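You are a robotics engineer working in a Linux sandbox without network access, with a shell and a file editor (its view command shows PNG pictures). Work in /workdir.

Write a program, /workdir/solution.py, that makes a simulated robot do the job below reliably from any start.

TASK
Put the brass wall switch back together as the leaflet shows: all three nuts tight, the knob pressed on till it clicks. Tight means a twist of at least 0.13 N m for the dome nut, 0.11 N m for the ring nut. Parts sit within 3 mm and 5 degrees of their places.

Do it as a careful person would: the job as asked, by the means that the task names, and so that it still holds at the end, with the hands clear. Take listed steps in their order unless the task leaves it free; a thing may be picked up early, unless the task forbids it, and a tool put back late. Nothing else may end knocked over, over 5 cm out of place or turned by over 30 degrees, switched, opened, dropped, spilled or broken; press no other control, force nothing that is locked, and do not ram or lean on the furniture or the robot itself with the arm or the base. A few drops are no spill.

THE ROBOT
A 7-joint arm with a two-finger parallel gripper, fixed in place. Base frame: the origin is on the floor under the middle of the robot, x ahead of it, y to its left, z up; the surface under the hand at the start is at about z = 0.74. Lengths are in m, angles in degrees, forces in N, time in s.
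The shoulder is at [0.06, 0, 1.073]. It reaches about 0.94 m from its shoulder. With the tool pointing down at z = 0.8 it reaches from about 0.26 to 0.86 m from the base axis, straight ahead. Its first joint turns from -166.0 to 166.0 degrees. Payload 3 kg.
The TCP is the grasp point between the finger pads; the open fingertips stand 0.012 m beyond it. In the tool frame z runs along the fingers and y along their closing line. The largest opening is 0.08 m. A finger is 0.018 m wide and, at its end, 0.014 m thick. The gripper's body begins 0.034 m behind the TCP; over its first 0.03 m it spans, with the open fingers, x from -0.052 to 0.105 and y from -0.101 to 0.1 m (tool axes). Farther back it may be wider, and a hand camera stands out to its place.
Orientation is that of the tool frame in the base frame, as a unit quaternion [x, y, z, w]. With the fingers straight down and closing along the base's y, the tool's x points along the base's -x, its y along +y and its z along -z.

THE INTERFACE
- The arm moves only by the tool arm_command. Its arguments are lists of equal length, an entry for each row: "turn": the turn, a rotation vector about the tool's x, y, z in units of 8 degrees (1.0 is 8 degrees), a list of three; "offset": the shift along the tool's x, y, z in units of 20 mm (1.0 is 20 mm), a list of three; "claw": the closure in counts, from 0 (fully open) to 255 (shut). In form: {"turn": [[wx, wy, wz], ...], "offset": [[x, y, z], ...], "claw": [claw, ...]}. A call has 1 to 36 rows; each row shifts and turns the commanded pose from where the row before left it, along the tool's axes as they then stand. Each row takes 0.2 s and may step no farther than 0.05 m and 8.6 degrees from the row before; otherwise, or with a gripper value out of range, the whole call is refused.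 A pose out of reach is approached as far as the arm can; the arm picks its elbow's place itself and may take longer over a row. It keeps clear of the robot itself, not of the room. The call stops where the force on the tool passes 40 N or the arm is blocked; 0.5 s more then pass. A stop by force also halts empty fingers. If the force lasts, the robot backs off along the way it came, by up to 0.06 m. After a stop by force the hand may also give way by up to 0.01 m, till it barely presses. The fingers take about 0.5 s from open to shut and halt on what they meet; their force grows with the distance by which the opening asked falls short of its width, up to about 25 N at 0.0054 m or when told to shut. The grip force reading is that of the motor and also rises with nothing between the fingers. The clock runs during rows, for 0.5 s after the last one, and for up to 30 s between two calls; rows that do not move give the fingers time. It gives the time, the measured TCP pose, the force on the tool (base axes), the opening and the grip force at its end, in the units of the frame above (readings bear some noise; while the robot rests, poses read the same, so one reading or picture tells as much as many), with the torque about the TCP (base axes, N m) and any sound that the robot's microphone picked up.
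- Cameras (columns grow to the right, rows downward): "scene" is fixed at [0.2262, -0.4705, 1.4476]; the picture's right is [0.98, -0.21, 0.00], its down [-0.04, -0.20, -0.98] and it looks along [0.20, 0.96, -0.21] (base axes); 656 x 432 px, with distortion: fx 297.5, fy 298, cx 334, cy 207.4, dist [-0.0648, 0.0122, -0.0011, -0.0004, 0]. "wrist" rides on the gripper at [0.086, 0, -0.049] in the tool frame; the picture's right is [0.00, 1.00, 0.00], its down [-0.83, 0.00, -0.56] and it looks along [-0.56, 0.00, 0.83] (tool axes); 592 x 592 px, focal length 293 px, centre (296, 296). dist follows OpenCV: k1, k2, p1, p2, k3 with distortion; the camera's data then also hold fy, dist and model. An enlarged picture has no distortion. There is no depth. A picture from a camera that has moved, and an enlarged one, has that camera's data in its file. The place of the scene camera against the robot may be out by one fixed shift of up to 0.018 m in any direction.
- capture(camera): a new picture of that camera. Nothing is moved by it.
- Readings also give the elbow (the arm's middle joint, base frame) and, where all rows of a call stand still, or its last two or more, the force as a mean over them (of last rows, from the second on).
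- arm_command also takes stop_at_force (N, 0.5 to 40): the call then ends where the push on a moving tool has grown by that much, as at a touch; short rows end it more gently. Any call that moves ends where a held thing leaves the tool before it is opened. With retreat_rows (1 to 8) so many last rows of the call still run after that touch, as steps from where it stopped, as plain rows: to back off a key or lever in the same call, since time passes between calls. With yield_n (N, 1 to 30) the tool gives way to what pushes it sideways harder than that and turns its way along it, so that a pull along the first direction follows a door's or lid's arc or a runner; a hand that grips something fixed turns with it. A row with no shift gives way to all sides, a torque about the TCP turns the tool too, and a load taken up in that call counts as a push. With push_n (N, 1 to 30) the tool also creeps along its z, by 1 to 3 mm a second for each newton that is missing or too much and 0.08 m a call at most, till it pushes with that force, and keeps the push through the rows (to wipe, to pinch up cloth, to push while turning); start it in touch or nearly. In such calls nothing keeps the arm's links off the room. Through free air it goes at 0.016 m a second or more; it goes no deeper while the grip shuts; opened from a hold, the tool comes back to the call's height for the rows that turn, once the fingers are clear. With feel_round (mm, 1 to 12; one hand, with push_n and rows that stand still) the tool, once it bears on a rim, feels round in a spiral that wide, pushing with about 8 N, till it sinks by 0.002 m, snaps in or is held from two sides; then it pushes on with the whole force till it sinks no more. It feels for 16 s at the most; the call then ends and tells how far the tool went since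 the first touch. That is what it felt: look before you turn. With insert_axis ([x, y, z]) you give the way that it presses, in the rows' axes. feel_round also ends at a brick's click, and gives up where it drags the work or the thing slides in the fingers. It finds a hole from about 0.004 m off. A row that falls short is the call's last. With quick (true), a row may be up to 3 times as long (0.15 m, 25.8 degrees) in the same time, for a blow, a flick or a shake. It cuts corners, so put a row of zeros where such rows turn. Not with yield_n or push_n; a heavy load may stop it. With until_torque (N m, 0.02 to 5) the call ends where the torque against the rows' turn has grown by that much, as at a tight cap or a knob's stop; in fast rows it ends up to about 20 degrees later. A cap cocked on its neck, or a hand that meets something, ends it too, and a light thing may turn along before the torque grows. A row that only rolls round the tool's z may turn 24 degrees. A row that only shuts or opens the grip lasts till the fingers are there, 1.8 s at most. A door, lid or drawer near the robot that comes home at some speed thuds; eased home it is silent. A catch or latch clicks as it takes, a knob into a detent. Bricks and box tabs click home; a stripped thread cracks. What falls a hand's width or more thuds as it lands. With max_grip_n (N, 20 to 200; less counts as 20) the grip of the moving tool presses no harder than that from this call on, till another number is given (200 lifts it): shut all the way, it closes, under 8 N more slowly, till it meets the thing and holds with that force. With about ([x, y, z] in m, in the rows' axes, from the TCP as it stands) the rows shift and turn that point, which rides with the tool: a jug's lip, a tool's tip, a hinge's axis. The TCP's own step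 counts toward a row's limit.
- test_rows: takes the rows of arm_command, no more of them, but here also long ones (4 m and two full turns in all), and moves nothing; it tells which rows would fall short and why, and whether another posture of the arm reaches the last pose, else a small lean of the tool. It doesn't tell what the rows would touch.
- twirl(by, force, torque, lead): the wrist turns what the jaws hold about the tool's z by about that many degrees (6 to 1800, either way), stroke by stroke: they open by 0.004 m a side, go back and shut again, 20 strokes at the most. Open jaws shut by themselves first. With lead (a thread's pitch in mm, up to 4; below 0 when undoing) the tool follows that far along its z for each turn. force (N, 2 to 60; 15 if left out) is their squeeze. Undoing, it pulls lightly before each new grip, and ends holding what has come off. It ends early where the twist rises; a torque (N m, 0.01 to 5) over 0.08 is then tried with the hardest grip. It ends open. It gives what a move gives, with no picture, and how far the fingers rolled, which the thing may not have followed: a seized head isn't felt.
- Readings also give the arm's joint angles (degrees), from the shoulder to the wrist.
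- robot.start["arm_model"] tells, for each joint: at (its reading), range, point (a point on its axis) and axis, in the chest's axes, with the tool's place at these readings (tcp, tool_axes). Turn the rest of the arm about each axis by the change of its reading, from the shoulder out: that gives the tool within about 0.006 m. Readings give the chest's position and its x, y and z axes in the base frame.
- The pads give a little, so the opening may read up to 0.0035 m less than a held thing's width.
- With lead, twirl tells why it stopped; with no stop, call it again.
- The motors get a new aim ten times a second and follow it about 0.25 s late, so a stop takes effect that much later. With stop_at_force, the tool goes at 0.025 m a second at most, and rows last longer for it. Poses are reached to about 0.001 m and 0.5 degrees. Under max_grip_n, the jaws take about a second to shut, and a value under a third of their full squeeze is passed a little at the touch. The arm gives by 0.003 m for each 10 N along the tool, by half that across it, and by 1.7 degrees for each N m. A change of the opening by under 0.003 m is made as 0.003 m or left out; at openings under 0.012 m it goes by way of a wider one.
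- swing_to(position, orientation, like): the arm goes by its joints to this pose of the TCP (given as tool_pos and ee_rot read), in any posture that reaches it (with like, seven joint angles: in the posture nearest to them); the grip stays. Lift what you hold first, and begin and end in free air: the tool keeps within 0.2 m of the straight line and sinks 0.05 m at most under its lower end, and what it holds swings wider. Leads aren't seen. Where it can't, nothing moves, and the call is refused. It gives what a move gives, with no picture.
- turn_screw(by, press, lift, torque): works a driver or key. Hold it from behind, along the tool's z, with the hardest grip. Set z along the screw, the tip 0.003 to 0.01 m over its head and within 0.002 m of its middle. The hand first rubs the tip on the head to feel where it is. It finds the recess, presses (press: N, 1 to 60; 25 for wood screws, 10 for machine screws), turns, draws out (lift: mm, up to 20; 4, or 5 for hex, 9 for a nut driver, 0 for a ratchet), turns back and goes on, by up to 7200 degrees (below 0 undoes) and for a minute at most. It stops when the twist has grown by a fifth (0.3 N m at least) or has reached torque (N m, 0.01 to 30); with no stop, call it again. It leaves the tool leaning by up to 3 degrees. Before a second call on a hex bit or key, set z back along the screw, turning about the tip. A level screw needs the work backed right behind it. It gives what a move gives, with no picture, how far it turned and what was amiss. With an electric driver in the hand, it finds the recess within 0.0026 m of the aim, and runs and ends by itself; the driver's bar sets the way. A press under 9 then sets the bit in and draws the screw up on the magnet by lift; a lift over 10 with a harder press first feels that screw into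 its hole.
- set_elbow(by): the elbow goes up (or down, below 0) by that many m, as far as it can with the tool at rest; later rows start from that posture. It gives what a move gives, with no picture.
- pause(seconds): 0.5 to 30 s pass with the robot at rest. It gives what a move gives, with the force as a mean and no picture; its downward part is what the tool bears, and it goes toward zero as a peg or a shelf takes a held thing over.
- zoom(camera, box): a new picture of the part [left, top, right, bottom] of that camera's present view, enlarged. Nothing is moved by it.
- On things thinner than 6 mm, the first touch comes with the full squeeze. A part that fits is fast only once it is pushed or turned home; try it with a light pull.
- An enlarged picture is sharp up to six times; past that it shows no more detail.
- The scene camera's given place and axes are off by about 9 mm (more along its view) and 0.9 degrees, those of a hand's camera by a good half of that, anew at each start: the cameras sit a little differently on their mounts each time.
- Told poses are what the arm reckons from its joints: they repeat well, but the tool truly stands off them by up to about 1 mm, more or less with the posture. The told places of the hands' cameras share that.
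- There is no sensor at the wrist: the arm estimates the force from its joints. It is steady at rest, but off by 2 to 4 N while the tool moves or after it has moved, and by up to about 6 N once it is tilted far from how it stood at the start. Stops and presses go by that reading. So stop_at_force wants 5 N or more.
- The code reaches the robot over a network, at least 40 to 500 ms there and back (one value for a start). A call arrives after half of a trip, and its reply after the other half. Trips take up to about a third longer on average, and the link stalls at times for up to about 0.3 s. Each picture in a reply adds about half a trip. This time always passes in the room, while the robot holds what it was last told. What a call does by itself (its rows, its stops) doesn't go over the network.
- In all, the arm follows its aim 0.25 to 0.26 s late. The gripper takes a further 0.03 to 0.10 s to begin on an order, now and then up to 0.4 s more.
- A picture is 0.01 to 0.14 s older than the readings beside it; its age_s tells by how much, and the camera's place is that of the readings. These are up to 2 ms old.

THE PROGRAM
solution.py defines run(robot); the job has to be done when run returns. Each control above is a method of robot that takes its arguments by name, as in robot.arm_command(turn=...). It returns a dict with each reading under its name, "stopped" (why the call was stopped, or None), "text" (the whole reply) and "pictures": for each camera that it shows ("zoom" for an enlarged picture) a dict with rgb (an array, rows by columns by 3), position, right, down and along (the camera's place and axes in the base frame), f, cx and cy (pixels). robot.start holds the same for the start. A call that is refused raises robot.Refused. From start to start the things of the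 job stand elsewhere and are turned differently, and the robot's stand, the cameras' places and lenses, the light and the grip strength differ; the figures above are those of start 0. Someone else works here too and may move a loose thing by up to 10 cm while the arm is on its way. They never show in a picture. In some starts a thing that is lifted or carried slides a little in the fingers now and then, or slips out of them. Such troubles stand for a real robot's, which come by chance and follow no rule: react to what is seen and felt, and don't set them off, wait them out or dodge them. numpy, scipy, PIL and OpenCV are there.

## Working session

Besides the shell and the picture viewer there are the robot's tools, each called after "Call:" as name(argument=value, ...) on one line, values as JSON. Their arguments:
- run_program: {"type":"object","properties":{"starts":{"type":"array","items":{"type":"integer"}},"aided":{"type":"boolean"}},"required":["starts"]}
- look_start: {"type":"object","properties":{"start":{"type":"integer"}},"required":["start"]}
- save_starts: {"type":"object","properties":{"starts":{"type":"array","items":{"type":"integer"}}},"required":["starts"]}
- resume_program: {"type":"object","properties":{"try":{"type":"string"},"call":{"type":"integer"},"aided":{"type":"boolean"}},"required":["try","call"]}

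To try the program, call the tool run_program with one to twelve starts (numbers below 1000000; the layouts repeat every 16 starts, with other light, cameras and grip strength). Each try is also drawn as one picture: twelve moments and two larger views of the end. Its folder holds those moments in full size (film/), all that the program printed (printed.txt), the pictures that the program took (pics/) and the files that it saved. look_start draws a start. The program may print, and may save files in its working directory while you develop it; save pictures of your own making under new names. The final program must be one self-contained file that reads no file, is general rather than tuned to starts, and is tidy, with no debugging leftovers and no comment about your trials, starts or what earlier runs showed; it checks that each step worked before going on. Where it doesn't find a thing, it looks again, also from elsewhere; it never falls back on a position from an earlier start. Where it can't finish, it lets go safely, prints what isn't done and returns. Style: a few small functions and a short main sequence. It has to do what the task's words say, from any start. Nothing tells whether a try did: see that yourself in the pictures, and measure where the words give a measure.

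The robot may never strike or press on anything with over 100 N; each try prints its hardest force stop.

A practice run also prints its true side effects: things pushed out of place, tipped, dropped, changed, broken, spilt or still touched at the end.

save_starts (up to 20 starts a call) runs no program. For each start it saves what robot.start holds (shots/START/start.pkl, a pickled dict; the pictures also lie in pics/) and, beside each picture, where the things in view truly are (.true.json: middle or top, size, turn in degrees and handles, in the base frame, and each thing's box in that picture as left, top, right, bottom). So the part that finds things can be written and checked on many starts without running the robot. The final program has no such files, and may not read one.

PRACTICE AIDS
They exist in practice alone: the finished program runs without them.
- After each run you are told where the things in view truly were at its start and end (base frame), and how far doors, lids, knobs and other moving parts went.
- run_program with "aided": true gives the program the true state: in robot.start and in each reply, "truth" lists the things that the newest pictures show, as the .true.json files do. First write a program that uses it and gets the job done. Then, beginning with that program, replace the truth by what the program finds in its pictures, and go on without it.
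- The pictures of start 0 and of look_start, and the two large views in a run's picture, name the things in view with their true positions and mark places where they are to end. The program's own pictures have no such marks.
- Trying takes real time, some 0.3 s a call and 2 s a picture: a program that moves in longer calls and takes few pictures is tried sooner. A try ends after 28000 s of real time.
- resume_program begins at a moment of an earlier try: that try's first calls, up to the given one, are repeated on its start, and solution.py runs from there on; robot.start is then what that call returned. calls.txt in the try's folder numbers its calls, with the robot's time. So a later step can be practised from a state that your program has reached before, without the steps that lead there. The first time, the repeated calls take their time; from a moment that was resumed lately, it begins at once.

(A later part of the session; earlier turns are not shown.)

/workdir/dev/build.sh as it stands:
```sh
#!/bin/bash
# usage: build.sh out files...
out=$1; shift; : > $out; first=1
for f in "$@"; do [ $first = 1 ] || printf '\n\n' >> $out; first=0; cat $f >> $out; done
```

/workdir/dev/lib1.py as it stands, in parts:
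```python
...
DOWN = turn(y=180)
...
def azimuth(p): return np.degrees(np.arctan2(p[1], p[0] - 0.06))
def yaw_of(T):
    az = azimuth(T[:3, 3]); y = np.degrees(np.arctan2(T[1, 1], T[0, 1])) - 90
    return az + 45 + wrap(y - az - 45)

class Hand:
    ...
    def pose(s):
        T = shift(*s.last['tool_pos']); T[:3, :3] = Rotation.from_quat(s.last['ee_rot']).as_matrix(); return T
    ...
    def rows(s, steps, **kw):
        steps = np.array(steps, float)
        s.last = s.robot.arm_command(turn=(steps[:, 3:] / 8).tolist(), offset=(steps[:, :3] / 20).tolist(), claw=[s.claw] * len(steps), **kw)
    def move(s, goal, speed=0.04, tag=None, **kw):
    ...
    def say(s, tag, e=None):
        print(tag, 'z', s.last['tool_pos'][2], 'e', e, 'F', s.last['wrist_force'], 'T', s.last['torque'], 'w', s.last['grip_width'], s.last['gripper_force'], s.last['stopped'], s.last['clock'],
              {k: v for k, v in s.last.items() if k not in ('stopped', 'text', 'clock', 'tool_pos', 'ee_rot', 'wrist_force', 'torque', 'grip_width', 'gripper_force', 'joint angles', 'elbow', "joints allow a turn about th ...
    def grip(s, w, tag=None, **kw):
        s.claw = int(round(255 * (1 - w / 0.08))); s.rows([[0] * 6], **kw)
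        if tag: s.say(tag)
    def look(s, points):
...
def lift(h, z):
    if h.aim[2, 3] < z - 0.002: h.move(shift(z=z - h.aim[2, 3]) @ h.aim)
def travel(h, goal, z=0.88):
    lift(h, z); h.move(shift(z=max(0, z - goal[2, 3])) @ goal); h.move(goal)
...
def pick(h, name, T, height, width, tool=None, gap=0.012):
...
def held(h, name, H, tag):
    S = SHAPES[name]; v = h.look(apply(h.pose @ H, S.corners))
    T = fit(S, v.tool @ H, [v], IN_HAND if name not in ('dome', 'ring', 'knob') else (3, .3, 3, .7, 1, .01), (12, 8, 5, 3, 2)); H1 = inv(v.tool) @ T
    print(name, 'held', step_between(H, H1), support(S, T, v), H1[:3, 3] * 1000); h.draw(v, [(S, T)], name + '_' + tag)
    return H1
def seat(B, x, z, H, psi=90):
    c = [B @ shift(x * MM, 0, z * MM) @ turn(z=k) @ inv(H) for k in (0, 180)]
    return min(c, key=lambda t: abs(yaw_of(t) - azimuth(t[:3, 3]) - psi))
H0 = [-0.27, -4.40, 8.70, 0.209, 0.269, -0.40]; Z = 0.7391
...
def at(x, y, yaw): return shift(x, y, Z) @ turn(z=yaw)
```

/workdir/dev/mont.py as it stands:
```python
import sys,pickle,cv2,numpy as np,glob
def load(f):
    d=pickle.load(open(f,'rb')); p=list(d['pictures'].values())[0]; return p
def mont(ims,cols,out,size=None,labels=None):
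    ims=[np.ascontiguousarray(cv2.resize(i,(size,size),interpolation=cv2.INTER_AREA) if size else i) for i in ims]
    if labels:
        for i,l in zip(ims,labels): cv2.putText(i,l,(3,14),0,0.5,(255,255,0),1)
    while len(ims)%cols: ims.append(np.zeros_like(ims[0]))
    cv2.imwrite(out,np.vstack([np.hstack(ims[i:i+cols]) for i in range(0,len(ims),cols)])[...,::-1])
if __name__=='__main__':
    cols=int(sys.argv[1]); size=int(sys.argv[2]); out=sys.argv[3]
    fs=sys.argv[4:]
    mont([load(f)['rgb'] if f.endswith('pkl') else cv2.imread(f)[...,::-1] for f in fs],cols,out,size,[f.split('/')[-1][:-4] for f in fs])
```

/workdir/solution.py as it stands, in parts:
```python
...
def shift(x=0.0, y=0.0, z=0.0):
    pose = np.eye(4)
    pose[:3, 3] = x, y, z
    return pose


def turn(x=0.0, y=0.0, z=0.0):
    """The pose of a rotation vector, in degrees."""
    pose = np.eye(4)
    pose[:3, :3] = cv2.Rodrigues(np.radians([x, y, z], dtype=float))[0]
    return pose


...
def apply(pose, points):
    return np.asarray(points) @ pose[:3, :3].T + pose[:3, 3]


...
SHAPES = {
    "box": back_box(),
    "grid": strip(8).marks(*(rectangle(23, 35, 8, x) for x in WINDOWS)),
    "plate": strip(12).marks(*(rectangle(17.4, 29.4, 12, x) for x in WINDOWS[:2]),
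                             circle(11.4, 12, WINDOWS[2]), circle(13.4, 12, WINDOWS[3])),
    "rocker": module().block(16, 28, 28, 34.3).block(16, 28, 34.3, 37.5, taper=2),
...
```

```bash
cd /workdir; R=$(ls -d runs/*/ | tail -1); cut -c1-260 $R/printed.txt; ls $R
```

```text
grid seen [-0.12  0.33 -0.09  0.   -0.02  0.03] 0.9954545497894287
down z 0.7531 e [-0.14 -0.83 -0.5  -0.1  -0.05  0.17] F [-0.8, -1.3, 0.1] T [0.16, -0.13, 0.13] w 0.08 0.1 None 9.1 {}
grip z 0.7532 e None F [-0.7, -1.5, 0.0] T [0.21, -0.16, 0.13] w 0.0578 25.1 None 10.6 {}
lifted z 0.8707 e None F [0.6, -1.7, 0.5] T [0.26, -0.04, -0.03] w 0.0578 24.9 None 12.0 {}
grid held [ 0.3   0.16 -0.21  0.01 -0.18  0.04] 0.95741868019104 [-0.15  0.14 14.31]
hover z 0.83 e [-0.05 -0.76 -0.59  0.12  0.23 -0.02] F [-0.8, 1.1, 0.5] T [-0.01, -0.18, 0.03] w 0.0578 25.1 None 17.7 {}
grid held [-0.14 -0.08 -0.04 -0.01  0.02 -0.18] 0.9097075462341309 [-0.01  0.06 14.35]
near z 0.8274 e [-0.05 -0.55 -0.95 -0.02  0.19  0.16] F [-0.3, -1.3, -0.2] T [0.12, -0.06, 0.01] w 0.0578 25.3 None 18.9 {}
in z 0.8179 e [-0.06 -0.41 -0.45 -0.06  0.09  0.05] F [-0.5, -0.3, 2.0] T [0.06, -0.04, -0.09] w 0.0578 24.4 None 21.8 {}
home z 0.7961 e [ 0.3  -0.34 -2.65  0.09  0.15  0.05] F [1.7, -0.3, 3.6] T [-0.16, 0.11, -0.02] w 0.0578 25.3 None 25.2 {}
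rocker seen [-0.11 -0.18  0.25 -0.02  0.07  0.04] 0.6310115456581116
down z 0.7732 e [-0.32 -0.59 -0.6  -0.21 -0.08  0.07] F [-0.2, -0.4, 1.0] T [-0.09, -0.11, 0.09] w 0.0498 0.0 None 37.9 {}
grip z 0.7732 e None F [-0.2, 0.9, 4.0] T [-0.16, -0.14, 0.02] w 0.0414 24.8 None 39.4 {}
lifted z 0.8707 e None F [-0.5, -1.1, 0.9] T [0.05, -0.12, -0.14] w 0.0414 25.0 None 40.8 {}
rocker held [-0.81 -0.12  0.26 -0.    0.58 -0.01] 0.6528072357177734 [-0.5   0.13 33.83]
rocker held [-0.7  -0.05 -0.15 -0.02  0.88 -0.07] 0.6399531960487366 [-1.2   0.19 33.97]
near z 0.8267 e [ 0.3  -0.68 -0.6   0.09  0.09 -0.06] F [-0.4, -0.6, 1.2] T [0.18, -0.24, 0.03] w 0.0414 24.7 None 48.1 {}
in z 0.8186 e [ 0.3  -0.54 -0.5   0.09  0.09 -0.06] F [-0.4, -1.3, 0.4] T [0.13, -0.18, -0.05] w 0.0414 25.0 None 50.7 {}
home z 0.8045 e [-0.15 -0.68 -4.41  0.09  0.09 -0.06] F [-0.3, 0.2, 1.6] T [-0.17, -0.08, -0.07] w 0.0414 24.5 stopped in row 11: the force on the tool changed by as much as was asked; the commanded pose now lies on the row's line, as far along as the tool got
rocker seen [ 0.91  0.36  0.01 -0.01 -0.03 -0.  ] 0.758346438407898
down z 0.7728 e [-0.16 -0.25 -0.2   0.    0.    0.01] F [0.7, -1.2, 0.3] T [-0.07, 0.11, 0.01] w 0.0504 0.0 None 65.3 {}
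grip z 0.7728 e None F [0.6, -1.2, 0.2] T [-0.07, 0.1, 0.03] w 0.0414 24.9 None 66.8 {}
lifted z 0.8704 e None F [0.8, -2.2, 0.5] T [0.15, -0.07, 0.03] w 0.0414 24.7 None 68.2 {}
rocker held [-0.14  0.17  0.49  0.01 -0.41 -0.05] 0.6079613566398621 [ 0.22  0.17 33.21]
rocker held [-0.39 -0.06  0.09 -0.07  0.23  0.24] 0.6348776817321777 [ 0.61  0.11 33.12]
near z 0.8252 e [-0.12 -0.03  0.02 -0.1   0.02 -0.02] F [-0.3, -0.8, 1.0] T [0.13, -0.13, -0.15] w 0.0414 24.5 None 74.0 {}
in z 0.817 e [-0.12 -0.17  0.22 -0.1   0.02 -0.02] F [-0.6, -0.6, -0.3] T [0.09, -0.15, -0.12] w 0.0414 25.1 None 76.4 {}
home z 0.8036 e [-0.54 -0.59 -4.38 -0.1   0.02 -0.02] F [0.4, -1.8, 0.4] T [0.3, 0.01, 0.06] w 0.0414 25.1 stopped in row 10: the force on the tool changed by as much as was asked; the commanded pose now lies on the row's line, as far along as the tool got 79.
lamp seen [ 0.71  0.02 -0.15  0.01 -0.02 -0.14] 0.8168435096740723
down z 0.7727 e [-0.14 -0.08 -0.1   0.    0.    0.28] F [0.2, -0.6, 0.8] T [0.02, -0.08, -0.08] w 0.0504 0.0 None 90.3 {}
grip z 0.7728 e None F [-0.1, -0.5, 1.0] T [0.03, -0.1, -0.09] w 0.0414 24.4 None 91.3 {}
lifted z 0.8703 e None F [1.3, -2.1, 0.5] T [0.23, -0.02, -0.14] w 0.0414 24.5 None 92.8 {}
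lamp held [ 0.02  0.03  0.69 -0.21 -0.32 -0.03] 0.6535426378250122 [ 0.12  0.03 33.01]
lamp held [-0.25  0.05  0.11  0.09 -0.1  -0.15] 0.7059729695320129 [ 0.37  0.08 32.9 ]
near z 0.8246 e [ 0.43  0.14  0.4  -0.06  0.03  0.07] F [0.0, -0.6, 1.4] T [0.06, -0.18, -0.03] w 0.0414 24.8 None 98.8 {}
in z 0.817 e [ 0.08 -0.07  0.   -0.11 -0.08  0.07] F [-0.4, -1.9, 0.5] T [0.18, -0.22, -0.09] w 0.0414 25.4 None 101.2 {}
home z 0.8037 e [-0.53 -0.55 -4.7  -0.11 -0.08  0.07] F [0.5, -1.1, 1.0] T [0.05, -0.07, 0.0] w 0.0414 25.2 stopped in row 11: the force on the tool changed by as much as was asked; the commanded pose now lies on the row's line, as far along as the tool got 10
dimmer seen [-0.75 -0.22  0.02 -0.01  0.    0.19] 0.7696488499641418
down z 0.7801 e [-0.73 -1.79 -7.5   0.92 -0.23  0.06] F [1.7, -2.0, 1.4] T [0.34, 0.1, -0.1] w 0.0502 0.0 stopped in row 8: the force on the tool changed by as much as was asked; the commanded pose now lies on the row's line, as far along as the tool got 114.3
grip z 0.78 e None F [0.9, -2.8, 1.3] T [0.39, 0.03, -0.11] w 0.0409 25.1 None 115.4 {}
lifted z 0.8697 e None F [0.3, -0.4, 0.9] T [-0.1, -0.07, -0.04] w 0.0409 25.1 None 116.8 {}
dimmer held [0.42 0.18 0.81 0.3  0.39 0.17] 0.7515649795532227 [ 1.16  0.39 40.08]
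dimmer held [-0.1   0.04 -0.04  0.09  0.07 -0.12] 0.791083812713623 [ 1.06  0.35 40.12]
near z 0.8319 e [-0.11 -0.25  0.32  0.02 -0.1   0.18] F [0.3, -1.6, -0.1] T [0.17, 0.04, 0.04] w 0.0409 24.6 None 121.7 {}
in z 0.824 e [-0.11 -0.68  0.22  0.03 -0.1  -0.28] F [-0.3, -1.3, 0.2] T [0.14, -0.02, -0.09] w 0.0409 25.1 None 124.3 {}
home z 0.8107 e [-0.08 -0.85 -4.48  0.03 -0.1  -0.28] F [-0.5, 0.1, 1.7] T [0.03, -0.07, 0.0] w 0.0409 24.9 stopped in row 11: the force on the tool changed by as much as was asked; the commanded pose now lies on the row's line, as far along as the tool got 12
calls.txt
dimmer_h0.png
dimmer_h1.png
dimmer_seen.png
film
film.png
grid_h0.png
grid_h1.png
grid_seen.png
lamp_h0.png
lamp_h1.png
lamp_seen.png
pics
printed.txt
rocker_h0.png
rocker_h1.png
rocker_seen.png
solution.py
```

```bash
cd /workdir; R=runs/007_start0; python3 dev/mont.py 4 400 tmp/a.png $R/grid_h1.png $R/rocker_h1.png $R/lamp_h1.png $R/dimmer_h1.png $R/grid_seen.png $R/dimmer_seen.png $R/rocker_h0.png $(ls $R/pics/*.png | tail -1); tail -3 $R/calls.txt
```

```text
94 128.4 s arm_command
95 129.8 s arm_command
96 129.9 s zoom
```

View /workdir/tmp/a.png

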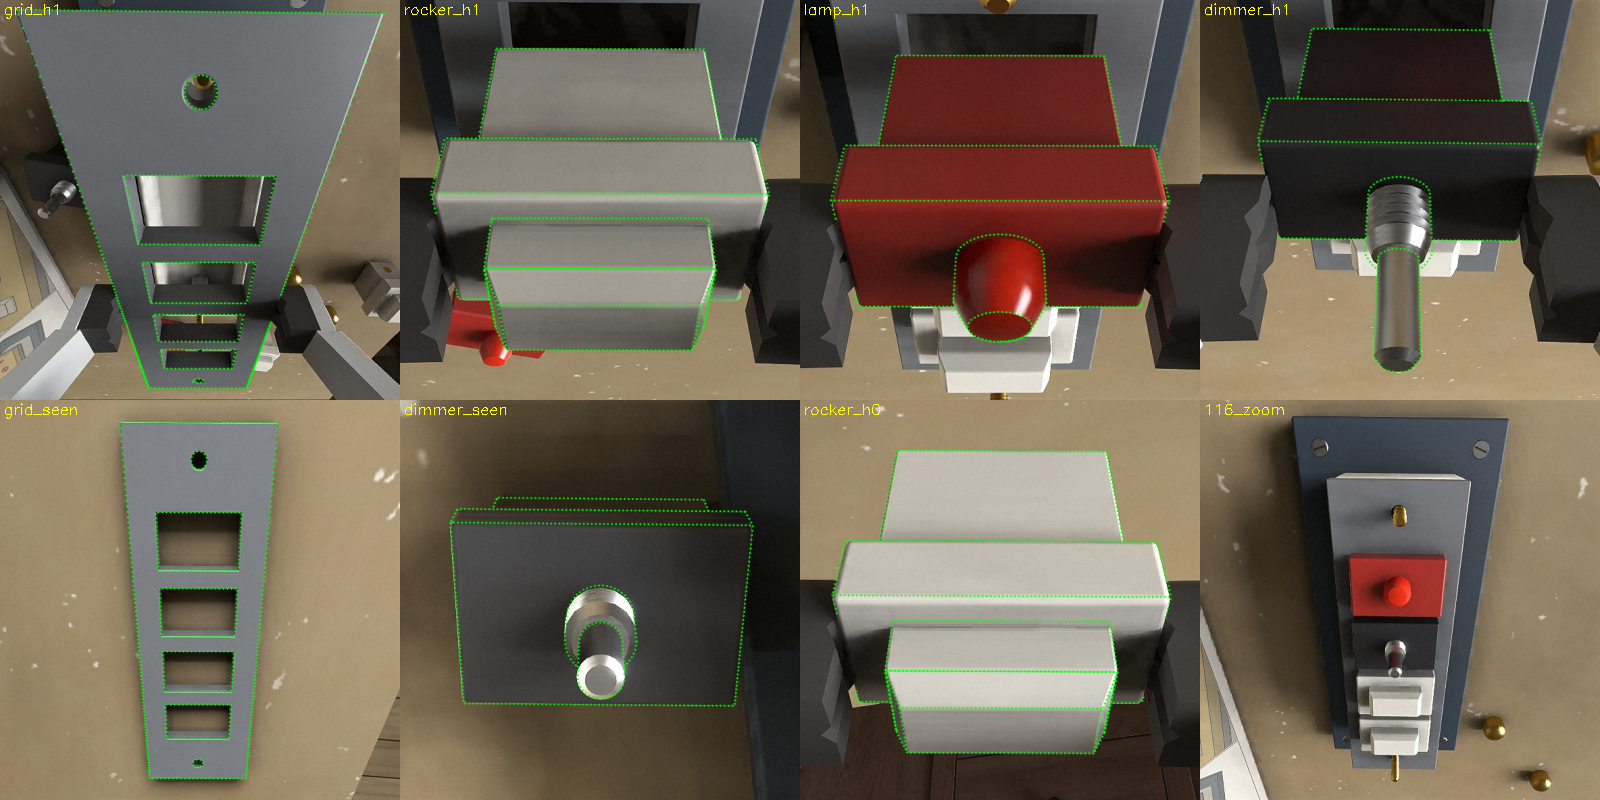

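View /workdir/runs/007_start0/film.png

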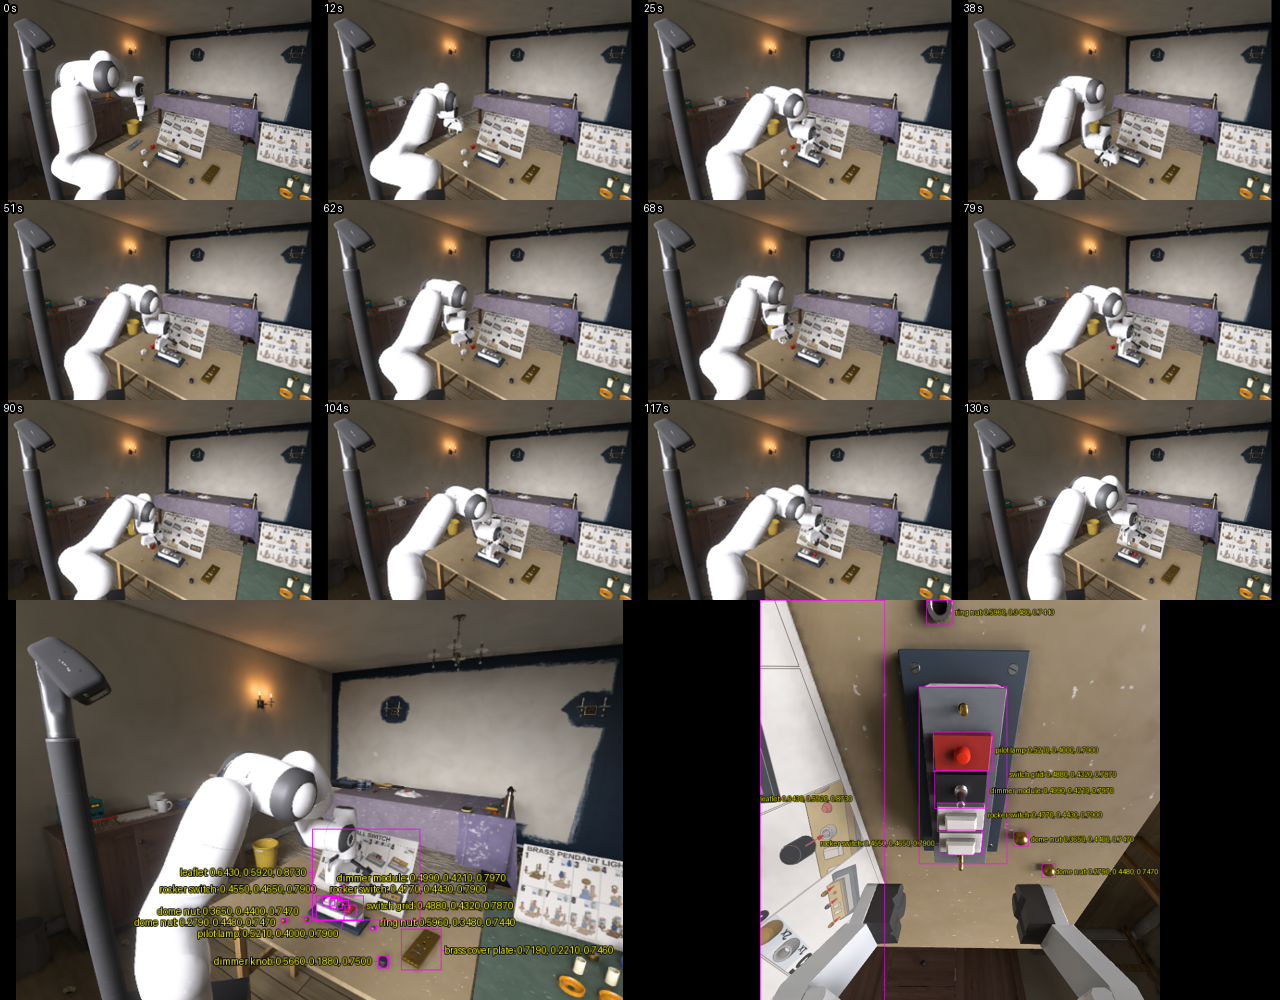

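```bash
cd /workdir; cat > dev/e6.py <<'E'
def run(robot):
    h = Hand(robot, H0)
    H = pick(h, 'plate', at(.7186, .2212, 35.39), 0.0145, 0.058, gap=0.02)
    H = held(h, 'plate', H, 'h0')
    goal = B @ shift(z=0.051) @ inv(H)
    print(yaw_of(goal) - azimuth(goal[:3, 3]))
    travel(h, shift(z=0.040) @ goal, 0.89)
    H = held(h, 'plate', H, 'h1'); goal = B @ shift(z=0.051) @ inv(H)
    h.move(shift(z=0.024) @ goal, 0.005, tag='near')
    h.move(shift(z=0.005) @ goal, 0.001, 'in', stop_at_force=7)
    h.move(shift(z=-0.003) @ goal, 0.001, 'home', stop_at_force=7)
    h.grip(0.07); lift(h, 0.90)
    H = pick(h, 'dome', at(.2787, .448, 0), 0.0145, 0.018)
    H = held(h, 'dome', H, 'h0')
    H0_ = H.copy(); H = shift(*H[:3, 3]) @ inv(DOWN)
    goal = seat(B, 76, 70, H)
    travel(h, shift(z=0.008) @ goal, 0.89)
    held(h, 'dome', H, 'h1')
    h.move(shift(z=-0.007) @ goal, 0.0007, 'touch', stop_at_force=5)
    print('nut bottom', (inv(B) @ h.pose @ H)[:3, 3] * 1000)
    held(h, 'dome', H, 'h2')
E
dev/build.sh solution.py src/00* src/10* src/20* src/30* dev/lib1.py dev/e6.py; sed -i "s/s.last\['stopped'\], s.last\['clock'\],/(s.last['stopped'] or '')[:60], s.last['clock'],/; s/if k not in ('stopped', 'text'/if not k.startswith('stopped') and k not in ('text'/" dev/lib1.py;  dev/build.sh solution.py src/00* src/10* src/20* src/30* dev/lib1.py dev/e6.py
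```

```text
(no output)
```

Call:
resume_program(try="runs/007_start0", call=96)

```text
start 0: the program ran to its end; ended at 183 s after 35 calls; force stops 0; side effects: sw nut1 is still touched; picture: runs/008_start0/film.png
truly, at the start (base frame, m): switch grid middle [0.227, 0.677, 0.744], turned 51.0 degrees; rocker switch middle [0.3, 0.531, 0.759], turned 118.0 degrees; rocker switch middle [0.308, 0.387, 0.759], turned -137.0 degrees; dimmer module middle [0.551, 0.47, 0.766], turned -57.0 degrees; pilot lamp middle [0.38, 0.591, 0.759], turned 115.0 degrees; brass cover plate middle [0.719, 0.221, 0.746], turned 36.0 degrees; dome nut middle [0.365, 0.44, 0.747], turned 166.0 degrees; dome nut middle [0.279, 0.448, 0.747], turned 37.0 degrees; ring nut middle [0.596, 0.348, 0.744], turned -143.0 degrees; dimmer knob middle [0.566, 0.188, 0.75], turned 117.0 degrees
truly, at the end (base frame, m): switch grid middle [0.488, 0.432, 0.787], turned 135.0 degrees; rocker switch middle [0.477, 0.443, 0.79], turned 135.0 degrees; rocker switch middle [0.455, 0.465, 0.79], turned -45.0 degrees; dimmer module middle [0.499, 0.421, 0.797], turned -45.0 degrees; brass cover plate middle [0.487, 0.432, 0.797], turned -45.0 degrees; dome nut middle [0.365, 0.44, 0.747], turned 166.0 degrees; dome nut middle [0.541, 0.378, 0.816], turned 172.0 degrees; ring nut middle [0.596, 0.348, 0.744], turned -143.0 degrees; dimmer knob middle [0.566, 0.188, 0.75], turned 117.0 degrees; leaflet middle [0.643, 0.592, 0.873], turned -45.0 degrees
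plate seen [ 0.34  0.03 -0.17 -0.   -0.02  0.03] 0.9849498271942139
down z 0.7545 e [-0.23 -0.43 -0.9   0.11  0.03  0.36] F [-0.3, -1.3, 0.7] T [0.19, -0.16, -0.02] w 0.0779 0.0  140.1 {}
grip z 0.7546 e None F [0.2, -1.2, 0.6] T [0.19, -0.08, -0.01] w 0.058 24.7  141.7 {}
lifted z 0.8699 e None F [-1.1, -0.1, -2.5] T [0.04, -0.06, 0.15] w 0.058 24.5  143.1 {}
plate held [ 0.51  0.05  0.44 -0.08 -0.08  0.01] 0.9391686320304871 [-0.29  0.08 15.06]
-90.81546965262413
plate held [-0.11  0.04  0.   -0.1   0.03  0.06] 0.9536423683166504 [-0.18  0.13 15.06]
near z 0.8291 e [-0.08  0.5   0.06 -0.03 -0.05  0.11] F [0.4, 0.5, -1.1] T [-0.1, -0.06, -0.15] w 0.058 24.4  150.4 {}
in z 0.8136 e [-0.14  0.72 -3.44 -0.03 -0.05  0.01] F [-2.5, -3.0, -0.8] T [0.26, -0.32, 0.03] w 0.058 24.7 stopped in row 19: the force on the tool changed by as much  154.9 {}
home z 0.8055 e [-0.36 -0.06 -3.34  0.02  0.06  0.11] F [-0.1, -0.4, -1.5] T [0.04, -0.18, 0.02] w 0.058 24.8 stopped in row 13: the force on the tool changed by as much  158.1 {}
dome seen [-0.   -0.06  0.02 -0.    0.    0.  ] 0.675245463848114
down z 0.7537 e [ 0.4  -0.04 -0.1   0.    0.    0.  ] F [0.2, -1.0, -0.5] T [0.12, 0.04, -0.09] w 0.0298 0.0  169.4 {}
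grip z 0.7528 e None F [1.0, -0.3, -0.6] T [0.0, 0.1, -0.02] w 0.017 25.0  170.4 {}
lifted z 0.8698 e None F [-0.6, -1.7, -0.3] T [0.16, -0.08, -0.1] w 0.017 25.2  171.8 {}
dome held [ 1.29  0.11 -0.35  0.07 -0.45 -0.  ] 0.8246843218803406 [-1.69  0.11 14.05]
dome held [ 0.52 -0.04 -0.25 -0.13  0.57  0.  ] 0.6931880712509155 [-2.21  0.06 14.3 ]
touch z 0.8212 e [-0.55  0.04 -5.05 -0.    0.   -0.18] F [-1.3, -0.6, -1.1] T [-0.02, -0.05, 0.03] w 0.017 25.0 stopped in row 15: the force on the tool changed by as much  182.4 {}
nut bottom [75.45 -0.05 68.05]
dome held [ 0.51 -0.03 -0.44 -0.17  0.52 -0.  ] 0.6703863143920898 [-2.2   0.07 14.49]
```

```bash
cd /workdir; R=runs/008_start0; python3 dev/mont.py 3 450 tmp/a.png $R/dome_h?.png ; tail -3 $R/calls.txt
cat > dev/e7.py <<'E'
def run(robot):
    h = Hand(robot, H0); h.claw = 255
    print(robot.start['joint angles'], yaw_of(h.pose))
    for i in range(3):
        h.last = robot.twirl(by=360, force=10, torque=0.2, lead=0.8); h.say('twirl'); print(h.last['joint angles'], yaw_of(h.pose)); print(h.last['text'][-500:] if i == 0 else '')
        v = h.look(apply(B @ shift(0.076, 0, 0.062), SHAPES['dome'].corners * 1.6))
        print([t for t in h.last.get('truth', []) if t['name'] == 'dome nut'])
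E
dev/build.sh solution.py src/00* src/10* src/20* src/30* dev/lib1.py dev/e7.py
```

```text
129 178.7 s zoom
130 182.4 s arm_command
131 182.5 s zoom
```

View /workdir/tmp/a.png

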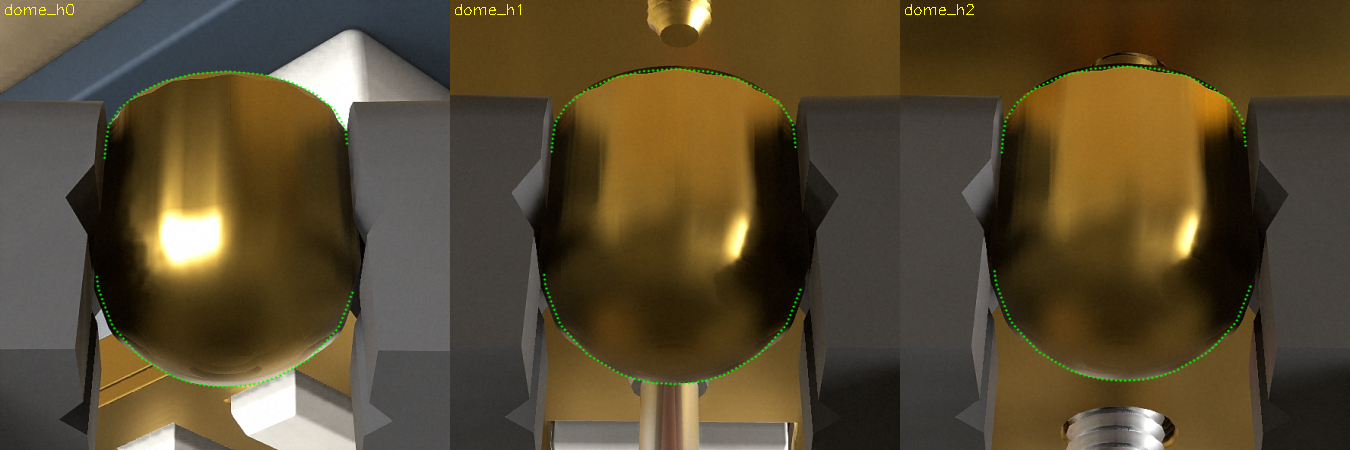

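Call:
resume_program(try="runs/008_start0", call=131, aided=true)

```text
start 0: the program ran to its end; ended at 251 s after 6 calls; force stops 0; side effects: none; picture: runs/009_start0/film.png
truly, at the start (base frame, m): switch grid middle [0.227, 0.677, 0.744], turned 51.0 degrees; rocker switch middle [0.3, 0.531, 0.759], turned 118.0 degrees; rocker switch middle [0.308, 0.387, 0.759], turned -137.0 degrees; dimmer module middle [0.551, 0.47, 0.766], turned -57.0 degrees; pilot lamp middle [0.38, 0.591, 0.759], turned 115.0 degrees; brass cover plate middle [0.719, 0.221, 0.746], turned 36.0 degrees; dome nut middle [0.365, 0.44, 0.747], turned 166.0 degrees; dome nut middle [0.279, 0.448, 0.747], turned 37.0 degrees; ring nut middle [0.596, 0.348, 0.744], turned -143.0 degrees; dimmer knob middle [0.566, 0.188, 0.75], turned 117.0 degrees
truly, at the end (base frame, m): switch grid middle [0.487, 0.432, 0.787], turned 135.0 degrees; rocker switch middle [0.476, 0.443, 0.79], turned 135.0 degrees; rocker switch middle [0.454, 0.465, 0.79], turned -45.0 degrees; dimmer module middle [0.498, 0.42, 0.797], turned -45.0 degrees; pilot lamp middle [0.519, 0.399, 0.79], turned 135.0 degrees; brass cover plate middle [0.487, 0.432, 0.797], turned -45.0 degrees; dome nut middle [0.365, 0.44, 0.747], turned 166.0 degrees; dome nut middle [0.541, 0.378, 0.813], turned 171.0 degrees; ring nut middle [0.596, 0.348, 0.744], turned -143.0 degrees; dimmer knob middle [0.566, 0.188, 0.75], turned 117.0 degrees; leaflet middle [0.643, 0.592, 0.873], turned -45.0 degrees
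[25.3, 32.9, 12.9, 113.0, -12.0, 35.4, -89.1] 135.0776485911179
twirl z 0.8202 e None F [-0.8, -1.6, -0.2] T [0.23, -0.06, -0.07] w 0.0281 0.1  200.2 {'fingers rolled': 360.0, 'strokes': 3}
[51.4, 33.1, -13.4, 112.9, 12.9, 35.5, 74.6] -45.02806323670106
clock: 200.2
tool_pos: [0.5413, 0.378, 0.8202]
ee_rot: [0.383, 0.924, 0.0, -0.002]
wrist_force: [-0.8, -1.6, -0.2]
mean force: [-0.4, -1.36, -0.4]
torque: [0.23, -0.06, -0.07]
grip_width: 0.0281
gripper_force: 0.1
joint angles: [51.4, 33.1, -13.4, 112.9, 12.9, 35.5, 74.6]
elbow: [0.2239, 0.1758, 1.2941]
chest position: [0.0002, 0.0001, 1.0729]
chest axes: [[1.0, 0.0, 0.0], [0.0, 1.0, 0.0], [0.0, 0.0, 1.0]]
fingers rolled: 360.0
strokes: 3
[{'name': 'dome nut', 'centre': [0.365, 0.44, 0.747], 'size': [0.018, 0.018, 0.015], 'yaw': 166.0, 'tilt': 0, 'foot_top_z': [0.74, 0.755]}, {'name': 'dome nut', 'centre': [0.541, 0.378, 0.815], 'size': [0.018, 0.018, 0.015], 'yaw': 172.0, 'tilt': 0, 'foot_top_z': [0.807, 0.822]}]
twirl z 0.8205 e None F [-0.5, -0.7, 1.7] T [0.02, -0.15, -0.03] w 0.0281 0.0  225.4 {'fingers rolled': 360.0, 'strokes': 3}
[48.1, 32.6, -10.0, 113.2, 9.8, 34.9, 76.7] -45.13430131079741

[{'name': 'dome nut', 'centre': [0.365, 0.44, 0.747], 'size': [0.018, 0.018, 0.015], 'yaw': 166.0, 'tilt': 0, 'foot_top_z': [0.74, 0.755]}, {'name': 'dome nut', 'centre': [0.541, 0.378, 0.814], 'size': [0.018, 0.018, 0.015], 'yaw': 171.0, 'tilt': 0, 'foot_top_z': [0.807, 0.821]}]
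twirl z 0.8201 e None F [0.9, -1.4, -0.6] T [0.02, -0.01, -0.02] w 0.0281 0.1  250.6 {'fingers rolled': 360.0, 'strokes': 3}
[48.3, 32.7, -10.2, 113.2, 9.7, 34.9, 76.7] -45.028265813011586

[{'name': 'dome nut', 'centre': [0.365, 0.44, 0.747], 'size': [0.018, 0.018, 0.015], 'yaw': 166.0, 'tilt': 0, 'foot_top_z': [0.74, 0.755]}, {'name': 'dome nut', 'centre': [0.541, 0.378, 0.813], 'size': [0.018, 0.018, 0.015], 'yaw': 171.0, 'tilt': 0, 'foot_top_z': [0.806, 0.821]}]
```

```bash
cd /workdir; cat > dev/e7.py <<'E'
def run(robot):
    h = Hand(robot, H0); h.claw = 255
    for i in range(2):
        h.last = robot.twirl(by=1800, force=10, torque=0.2, lead=0.05); h.say('twirl'); print(h.last['joint angles'], yaw_of(h.pose)); print(h.last['text'][-200:])
        v = h.look(apply(B @ shift(0.076, 0, 0.062), SHAPES['dome'].corners * 1.6))
        print([t for t in h.last.get('truth', []) if t['name'] == 'dome nut'][-1:])
E
dev/build.sh solution.py src/00* src/10* src/20* src/30* dev/lib1.py dev/e7.py
```

```text
(no output)
```

Call:
resume_program(try="runs/009_start0", call=137, aided=true)

```text
start 0: the program ran to its end; ended at 359 s after 4 calls; force stops 0; side effects: none; picture: runs/010_start0/film.png
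truly, at the start (base frame, m): switch grid middle [0.227, 0.677, 0.744], turned 51.0 degrees; rocker switch middle [0.3, 0.531, 0.759], turned 118.0 degrees; rocker switch middle [0.308, 0.387, 0.759], turned -137.0 degrees; dimmer module middle [0.551, 0.47, 0.766], turned -57.0 degrees; pilot lamp middle [0.38, 0.591, 0.759], turned 115.0 degrees; brass cover plate middle [0.719, 0.221, 0.746], turned 36.0 degrees; dome nut middle [0.365, 0.44, 0.747], turned 166.0 degrees; dome nut middle [0.279, 0.448, 0.747], turned 37.0 degrees; ring nut middle [0.596, 0.348, 0.744], turned -143.0 degrees; dimmer knob middle [0.566, 0.188, 0.75], turned 117.0 degrees
truly, at the end (base frame, m): switch grid middle [0.487, 0.432, 0.787], turned 135.0 degrees; rocker switch middle [0.476, 0.443, 0.79], turned 135.0 degrees; rocker switch middle [0.454, 0.465, 0.79], turned -45.0 degrees; dimmer module middle [0.498, 0.42, 0.797], turned -45.0 degrees; pilot lamp middle [0.519, 0.399, 0.79], turned 135.0 degrees; brass cover plate middle [0.487, 0.432, 0.797], turned -45.0 degrees; dome nut middle [0.365, 0.44, 0.747], turned 166.0 degrees; dome nut middle [0.541, 0.378, 0.811], turned 172.0 degrees; ring nut middle [0.596, 0.348, 0.744], turned -143.0 degrees; dimmer knob middle [0.566, 0.188, 0.75], turned 117.0 degrees; leaflet middle [0.643, 0.592, 0.873], turned -45.0 degrees
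twirl z 0.8209 e None F [-0.3, -2.3, 1.0] T [0.25, -0.02, -0.03] w 0.0279 0.1  316.3 {'fingers rolled': 1130.0, 'strokes': 7}
[60.2, 34.7, -22.4, 112.5, 21.6, 36.9, 118.9] -94.94339820791325
.4, 112.5, 21.6, 36.9, 118.9]
elbow: [0.2079, 0.1948, 1.2891]
chest position: [0.0002, 0.0001, 1.0729]
chest axes: [[1.0, 0.0, 0.0], [0.0, 1.0, 0.0], [0.0, 0.0, 1.0]]
fingers rolled: 1130.0
strokes: 7
[{'name': 'dome nut', 'centre': [0.541, 0.378, 0.811], 'size': [0.018, 0.018, 0.015], 'yaw': 171.0, 'tilt': 0, 'foot_top_z': [0.803, 0.818]}]
twirl z 0.8211 e None F [-1.5, -1.9, 0.8] T [0.16, -0.22, -0.02] w 0.0277 0.0 the twist at the wrist rose to the torque asked for 359.0 {'fingers rolled': 236.0, 'strokes': 5}
[33.6, 32.0, 4.6, 113.7, -4.2, 33.9, 10.9] 30.018277049491772
]
chest position: [0.0002, 0.0001, 1.0729]
chest axes: [[1.0, 0.0, 0.0], [0.0, 1.0, 0.0], [0.0, 0.0, 1.0]]
fingers rolled: 236.0
strokes: 5
stopped: the twist at the wrist rose to the torque asked for
[{'name': 'dome nut', 'centre': [0.541, 0.378, 0.811], 'size': [0.018, 0.018, 0.015], 'yaw': 172.0, 'tilt': 0, 'foot_top_z': [0.803, 0.818]}]
```

```bash
cd /workdir; python3 dev/mont.py 5 360 tmp/a.png $(ls runs/009_start0/pics/*zoom.png | tail -3) $(ls runs/010_start0/pics/*zoom.png | tail -2)
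```

```text
(no output)
```

View /workdir/tmp/a.png

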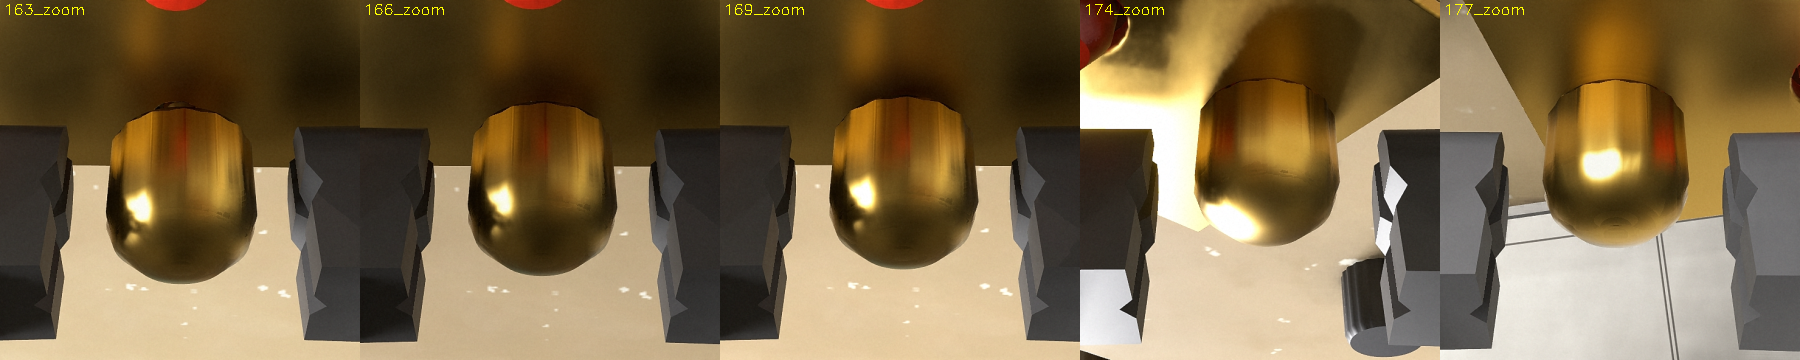

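```bash
cd /workdir; cat > dev/e7.py <<'E'
def run(robot):
    h = Hand(robot, H0); h.claw = 166
    def st(tag):
        t = [t for t in h.last.get('truth', []) if t['name'] == 'dome nut'][-1:]
        print(tag, 'yaw %.2f' % yaw_of(h.pose), 'z', h.last['tool_pos'][2], 'F', h.last['wrist_force'], 'T', h.last['torque'], h.last['grip_width'], h.last['gripper_force'], h.last['stopped'], [(x['yaw'], x['centre'][2]) for x in t], [k for k in h.last if 'sound' in k or 'hear' in k])
    h.rows([[0,0,0,0,0,2]]*2); st('free'); h.rows([[0,0,0,0,0,2]]*2); st('free'); h.rows([[0,0,0,0,0,-2]]*2); st('free back'); h.rows([[0,0,0,0,0,2]]*2); st('free')
    h.grip(0); st('grip')
    for i in range(6):
        h.rows([[0,0,0,0,0,0.7]]); st('turn')
    for i in range(3):
        h.rows([[0,0,0,0,0,2]]*3); st('turn6')
    h.grip(0.028); st('open')
    h.look(apply(B @ shift(0.076, 0, 0.062), SHAPES['dome'].corners * 1.6))
    h.grip(0); st('grip')
    h.rows([[0,0,0,0,0,1]]*20, until_torque=0.2); st('until'); print(h.last['text'])
    h.grip(0.028); st('open')
E
dev/build.sh solution.py src/00* src/10* src/20* src/30* dev/lib1.py dev/e7.py
```

```text
(no output)
```

Call:
resume_program(try="runs/010_start0", call=141, aided=true)

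```text
start 0: the program ran to its end; ended at 382 s after 19 calls; force stops 0; side effects: none; picture: runs/011_start0/film.png
truly, at the start (base frame, m): switch grid middle [0.227, 0.677, 0.744], turned 51.0 degrees; rocker switch middle [0.3, 0.531, 0.759], turned 118.0 degrees; rocker switch middle [0.308, 0.387, 0.759], turned -137.0 degrees; dimmer module middle [0.551, 0.47, 0.766], turned -57.0 degrees; pilot lamp middle [0.38, 0.591, 0.759], turned 115.0 degrees; brass cover plate middle [0.719, 0.221, 0.746], turned 36.0 degrees; dome nut middle [0.365, 0.44, 0.747], turned 166.0 degrees; dome nut middle [0.279, 0.448, 0.747], turned 37.0 degrees; ring nut middle [0.596, 0.348, 0.744], turned -143.0 degrees; dimmer knob middle [0.566, 0.188, 0.75], turned 117.0 degrees
truly, at the end (base frame, m): switch grid middle [0.487, 0.432, 0.787], turned 135.0 degrees; rocker switch middle [0.476, 0.443, 0.79], turned 135.0 degrees; rocker switch middle [0.454, 0.465, 0.79], turned -45.0 degrees; dimmer module middle [0.498, 0.42, 0.797], turned -45.0 degrees; pilot lamp middle [0.519, 0.399, 0.79], turned 135.0 degrees; brass cover plate middle [0.487, 0.432, 0.797], turned -45.0 degrees; dome nut middle [0.365, 0.44, 0.747], turned 166.0 degrees; dome nut middle [0.541, 0.378, 0.811], turned 168.0 degrees; ring nut middle [0.596, 0.348, 0.744], turned -143.0 degrees; dimmer knob middle [0.566, 0.188, 0.75], turned 117.0 degrees; leaflet middle [0.643, 0.592, 0.873], turned -45.0 degrees
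free yaw 26.24 z 0.8211 F [-0.3, 0.2, 1.3] T [0.03, -0.02, -0.03] 0.0277 0.1 None [(172.0, 0.811)] []
free yaw 22.01 z 0.8211 F [0.4, -0.4, 0.2] T [-0.01, -0.05, -0.1] 0.0277 0.0 None [(172.0, 0.811)] []
free back yaw 26.24 z 0.8212 F [-1.3, -1.8, 0.4] T [0.23, -0.24, 0.02] 0.0277 0.1 None [(172.0, 0.811)] []
free yaw 22.01 z 0.8211 F [-0.1, -0.6, 0.6] T [0.12, -0.03, -0.01] 0.0277 0.0 None [(172.0, 0.811)] []
grip yaw 22.15 z 0.8212 F [-0.1, -1.8, 0.9] T [0.16, 0.04, 0.06] 0.0168 24.7 None [(172.0, 0.811)] []
turn yaw 21.68 z 0.8212 F [-0.2, -0.7, 0.5] T [0.09, -0.02, 0.11] 0.0168 25.1 None [(172.0, 0.811)] []
turn yaw 20.87 z 0.8212 F [0.6, -0.5, 1.3] T [0.08, 0.07, 0.2] 0.0168 24.9 None [(172.0, 0.811)] []
turn yaw 20.40 z 0.8212 F [0.5, -1.2, 0.6] T [0.26, 0.07, 0.17] 0.0168 24.9 None [(172.0, 0.811)] []
turn yaw 19.58 z 0.8212 F [0.3, -1.3, 0.4] T [0.2, 0.09, 0.14] 0.0168 24.6 None [(172.0, 0.811)] []
turn yaw 19.11 z 0.8212 F [0.1, -1.3, 0.8] T [0.17, 0.04, 0.12] 0.0168 24.8 None [(172.0, 0.811)] []
turn yaw 18.06 z 0.8211 F [-0.8, -2.4, 1.3] T [0.33, -0.15, 0.17] 0.0168 25.2 None [(171.0, 0.811)] []
turn6 yaw 12.29 z 0.8211 F [-0.7, -2.5, 0.3] T [0.28, -0.08, 0.04] 0.0168 24.6 None [(168.0, 0.811)] []
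turn6 yaw 6.19 z 0.8211 F [0.8, -0.8, 0.2] T [0.02, -0.15, 0.06] 0.0168 25.4 None [(168.0, 0.811)] []
turn6 yaw 0.23 z 0.8211 F [-0.1, -1.9, -0.5] T [0.31, -0.06, 0.08] 0.0168 24.9 None [(168.0, 0.811)] []
open yaw -0.11 z 0.8212 F [0.0, -1.8, -0.8] T [0.31, -0.13, 0.02] 0.0277 0.1 None [(168.0, 0.811)] []
grip yaw -0.11 z 0.8211 F [0.1, -1.6, -0.8] T [0.17, -0.15, 0.03] 0.0168 24.6 None [(168.0, 0.811)] []
until yaw -19.92 z 0.8212 F [-0.3, -0.6, 0.0] T [0.1, -0.2, 0.07] 0.0168 25.3 None [(168.0, 0.811)] []
clock: 380.6
tool_pos: [0.5417, 0.3778, 0.8212]
ee_rot: [0.173, 0.985, 0.002, 0.003]
wrist_force: [-0.3, -0.6, 0.0]
torque: [0.1, -0.2, 0.07]
grip_width: 0.0168
gripper_force: 25.3
joint angles: [43.0, 32.1, -4.8, 113.6, 4.4, 34.1, 55.1]
elbow: [0.2381, 0.1571, 1.2969]
joints allow a turn about the tool's z of: [90.0, -300.0]
chest position: [0.0002, 0.0001, 1.0729]
chest axes: [[1.0, 0.0, 0.0], [0.0, 1.0, 0.0], [0.0, 0.0, 1.0]]
open yaw -19.92 z 0.8211 F [-0.7, -1.0, 0.0] T [0.11, -0.17, -0.08] 0.0277 0.0 None [(168.0, 0.811)] []
```

```bash
cd /workdir; cat runs/011_start0/printed.txt | head -20
```

```text
free yaw 26.24 z 0.8211 F [-0.3, 0.2, 1.3] T [0.03, -0.02, -0.03] 0.0277 0.1 None [(172.0, 0.811)] []
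free yaw 22.01 z 0.8211 F [0.4, -0.4, 0.2] T [-0.01, -0.05, -0.1] 0.0277 0.0 None [(172.0, 0.811)] []
free back yaw 26.24 z 0.8212 F [-1.3, -1.8, 0.4] T [0.23, -0.24, 0.02] 0.0277 0.1 None [(172.0, 0.811)] []
free yaw 22.01 z 0.8211 F [-0.1, -0.6, 0.6] T [0.12, -0.03, -0.01] 0.0277 0.0 None [(172.0, 0.811)] []
grip yaw 22.15 z 0.8212 F [-0.1, -1.8, 0.9] T [0.16, 0.04, 0.06] 0.0168 24.7 None [(172.0, 0.811)] []
turn yaw 21.68 z 0.8212 F [-0.2, -0.7, 0.5] T [0.09, -0.02, 0.11] 0.0168 25.1 None [(172.0, 0.811)] []
turn yaw 20.87 z 0.8212 F [0.6, -0.5, 1.3] T [0.08, 0.07, 0.2] 0.0168 24.9 None [(172.0, 0.811)] []
turn yaw 20.40 z 0.8212 F [0.5, -1.2, 0.6] T [0.26, 0.07, 0.17] 0.0168 24.9 None [(172.0, 0.811)] []
turn yaw 19.58 z 0.8212 F [0.3, -1.3, 0.4] T [0.2, 0.09, 0.14] 0.0168 24.6 None [(172.0, 0.811)] []
turn yaw 19.11 z 0.8212 F [0.1, -1.3, 0.8] T [0.17, 0.04, 0.12] 0.0168 24.8 None [(172.0, 0.811)] []
turn yaw 18.06 z 0.8211 F [-0.8, -2.4, 1.3] T [0.33, -0.15, 0.17] 0.0168 25.2 None [(171.0, 0.811)] []
turn6 yaw 12.29 z 0.8211 F [-0.7, -2.5, 0.3] T [0.28, -0.08, 0.04] 0.0168 24.6 None [(168.0, 0.811)] []
turn6 yaw 6.19 z 0.8211 F [0.8, -0.8, 0.2] T [0.02, -0.15, 0.06] 0.0168 25.4 None [(168.0, 0.811)] []
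turn6 yaw 0.23 z 0.8211 F [-0.1, -1.9, -0.5] T [0.31, -0.06, 0.08] 0.0168 24.9 None [(168.0, 0.811)] []
open yaw -0.11 z 0.8212 F [0.0, -1.8, -0.8] T [0.31, -0.13, 0.02] 0.0277 0.1 None [(168.0, 0.811)] []
grip yaw -0.11 z 0.8211 F [0.1, -1.6, -0.8] T [0.17, -0.15, 0.03] 0.0168 24.6 None [(168.0, 0.811)] []
until yaw -19.92 z 0.8212 F [-0.3, -0.6, 0.0] T [0.1, -0.2, 0.07] 0.0168 25.3 None [(168.0, 0.811)] []
clock: 380.6
tool_pos: [0.5417, 0.3778, 0.8212]
ee_rot: [0.173, 0.985, 0.002, 0.003]
```

```bash
cd /workdir; cat > dev/e7.py <<'E'
def run(robot):
    h = Hand(robot, H0); h.claw = 166
    def st(tag, n=4):
        T = [h.last['torque'][2]]
        for i in range(n):
            h.last = robot.pause(seconds=0.5); T.append(h.last['torque'][2])
        t = [t for t in h.last.get('truth', []) if t['name'] == 'dome nut'][-1:]
        print(tag, 'yaw %.2f' % yaw_of(h.pose), 'z', h.last['tool_pos'][2], 'F', h.last['wrist_force'], 'T', T, '%.3f' % np.mean(T[1:]), h.last['grip_width'], h.last['stopped'], [(x['yaw'], x['centre'][2]) for x in t], [k for k in h.last if 'sound' in k or 'hear' in k])
    P = h.pose[:3, 3]
    h.move(shift(*P) @ turn(z=-25) @ DOWN); h.move(shift(P[0], P[1], 0.8153) @ turn(z=-25) @ DOWN)
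    st('free', 8)
    h.grip(0); st('grip')
    for i in range(6):
        h.rows([[0,0,0,0,0,1]]*2); st('turn2')
    for i in range(3):
        h.rows([[0,0,0,0,0,2]]*4); st('turn8')
    h.grip(0.026); st('open', 8)
    h.look(apply(B @ shift(0.076, 0, 0.062), SHAPES['dome'].corners * 1.6))
    h.rows([[0,0,0,0,0,-8]]*4); st('back')
    h.grip(0); st('grip')
    for i in range(3):
        h.rows([[0,0,0,0,0,2]]*4); st('turn8')
    h.grip(0.026); st('open', 8)
E
dev/build.sh solution.py src/00* src/10* src/20* src/30* dev/lib1.py dev/e7.py
```

```text
(no output)
```

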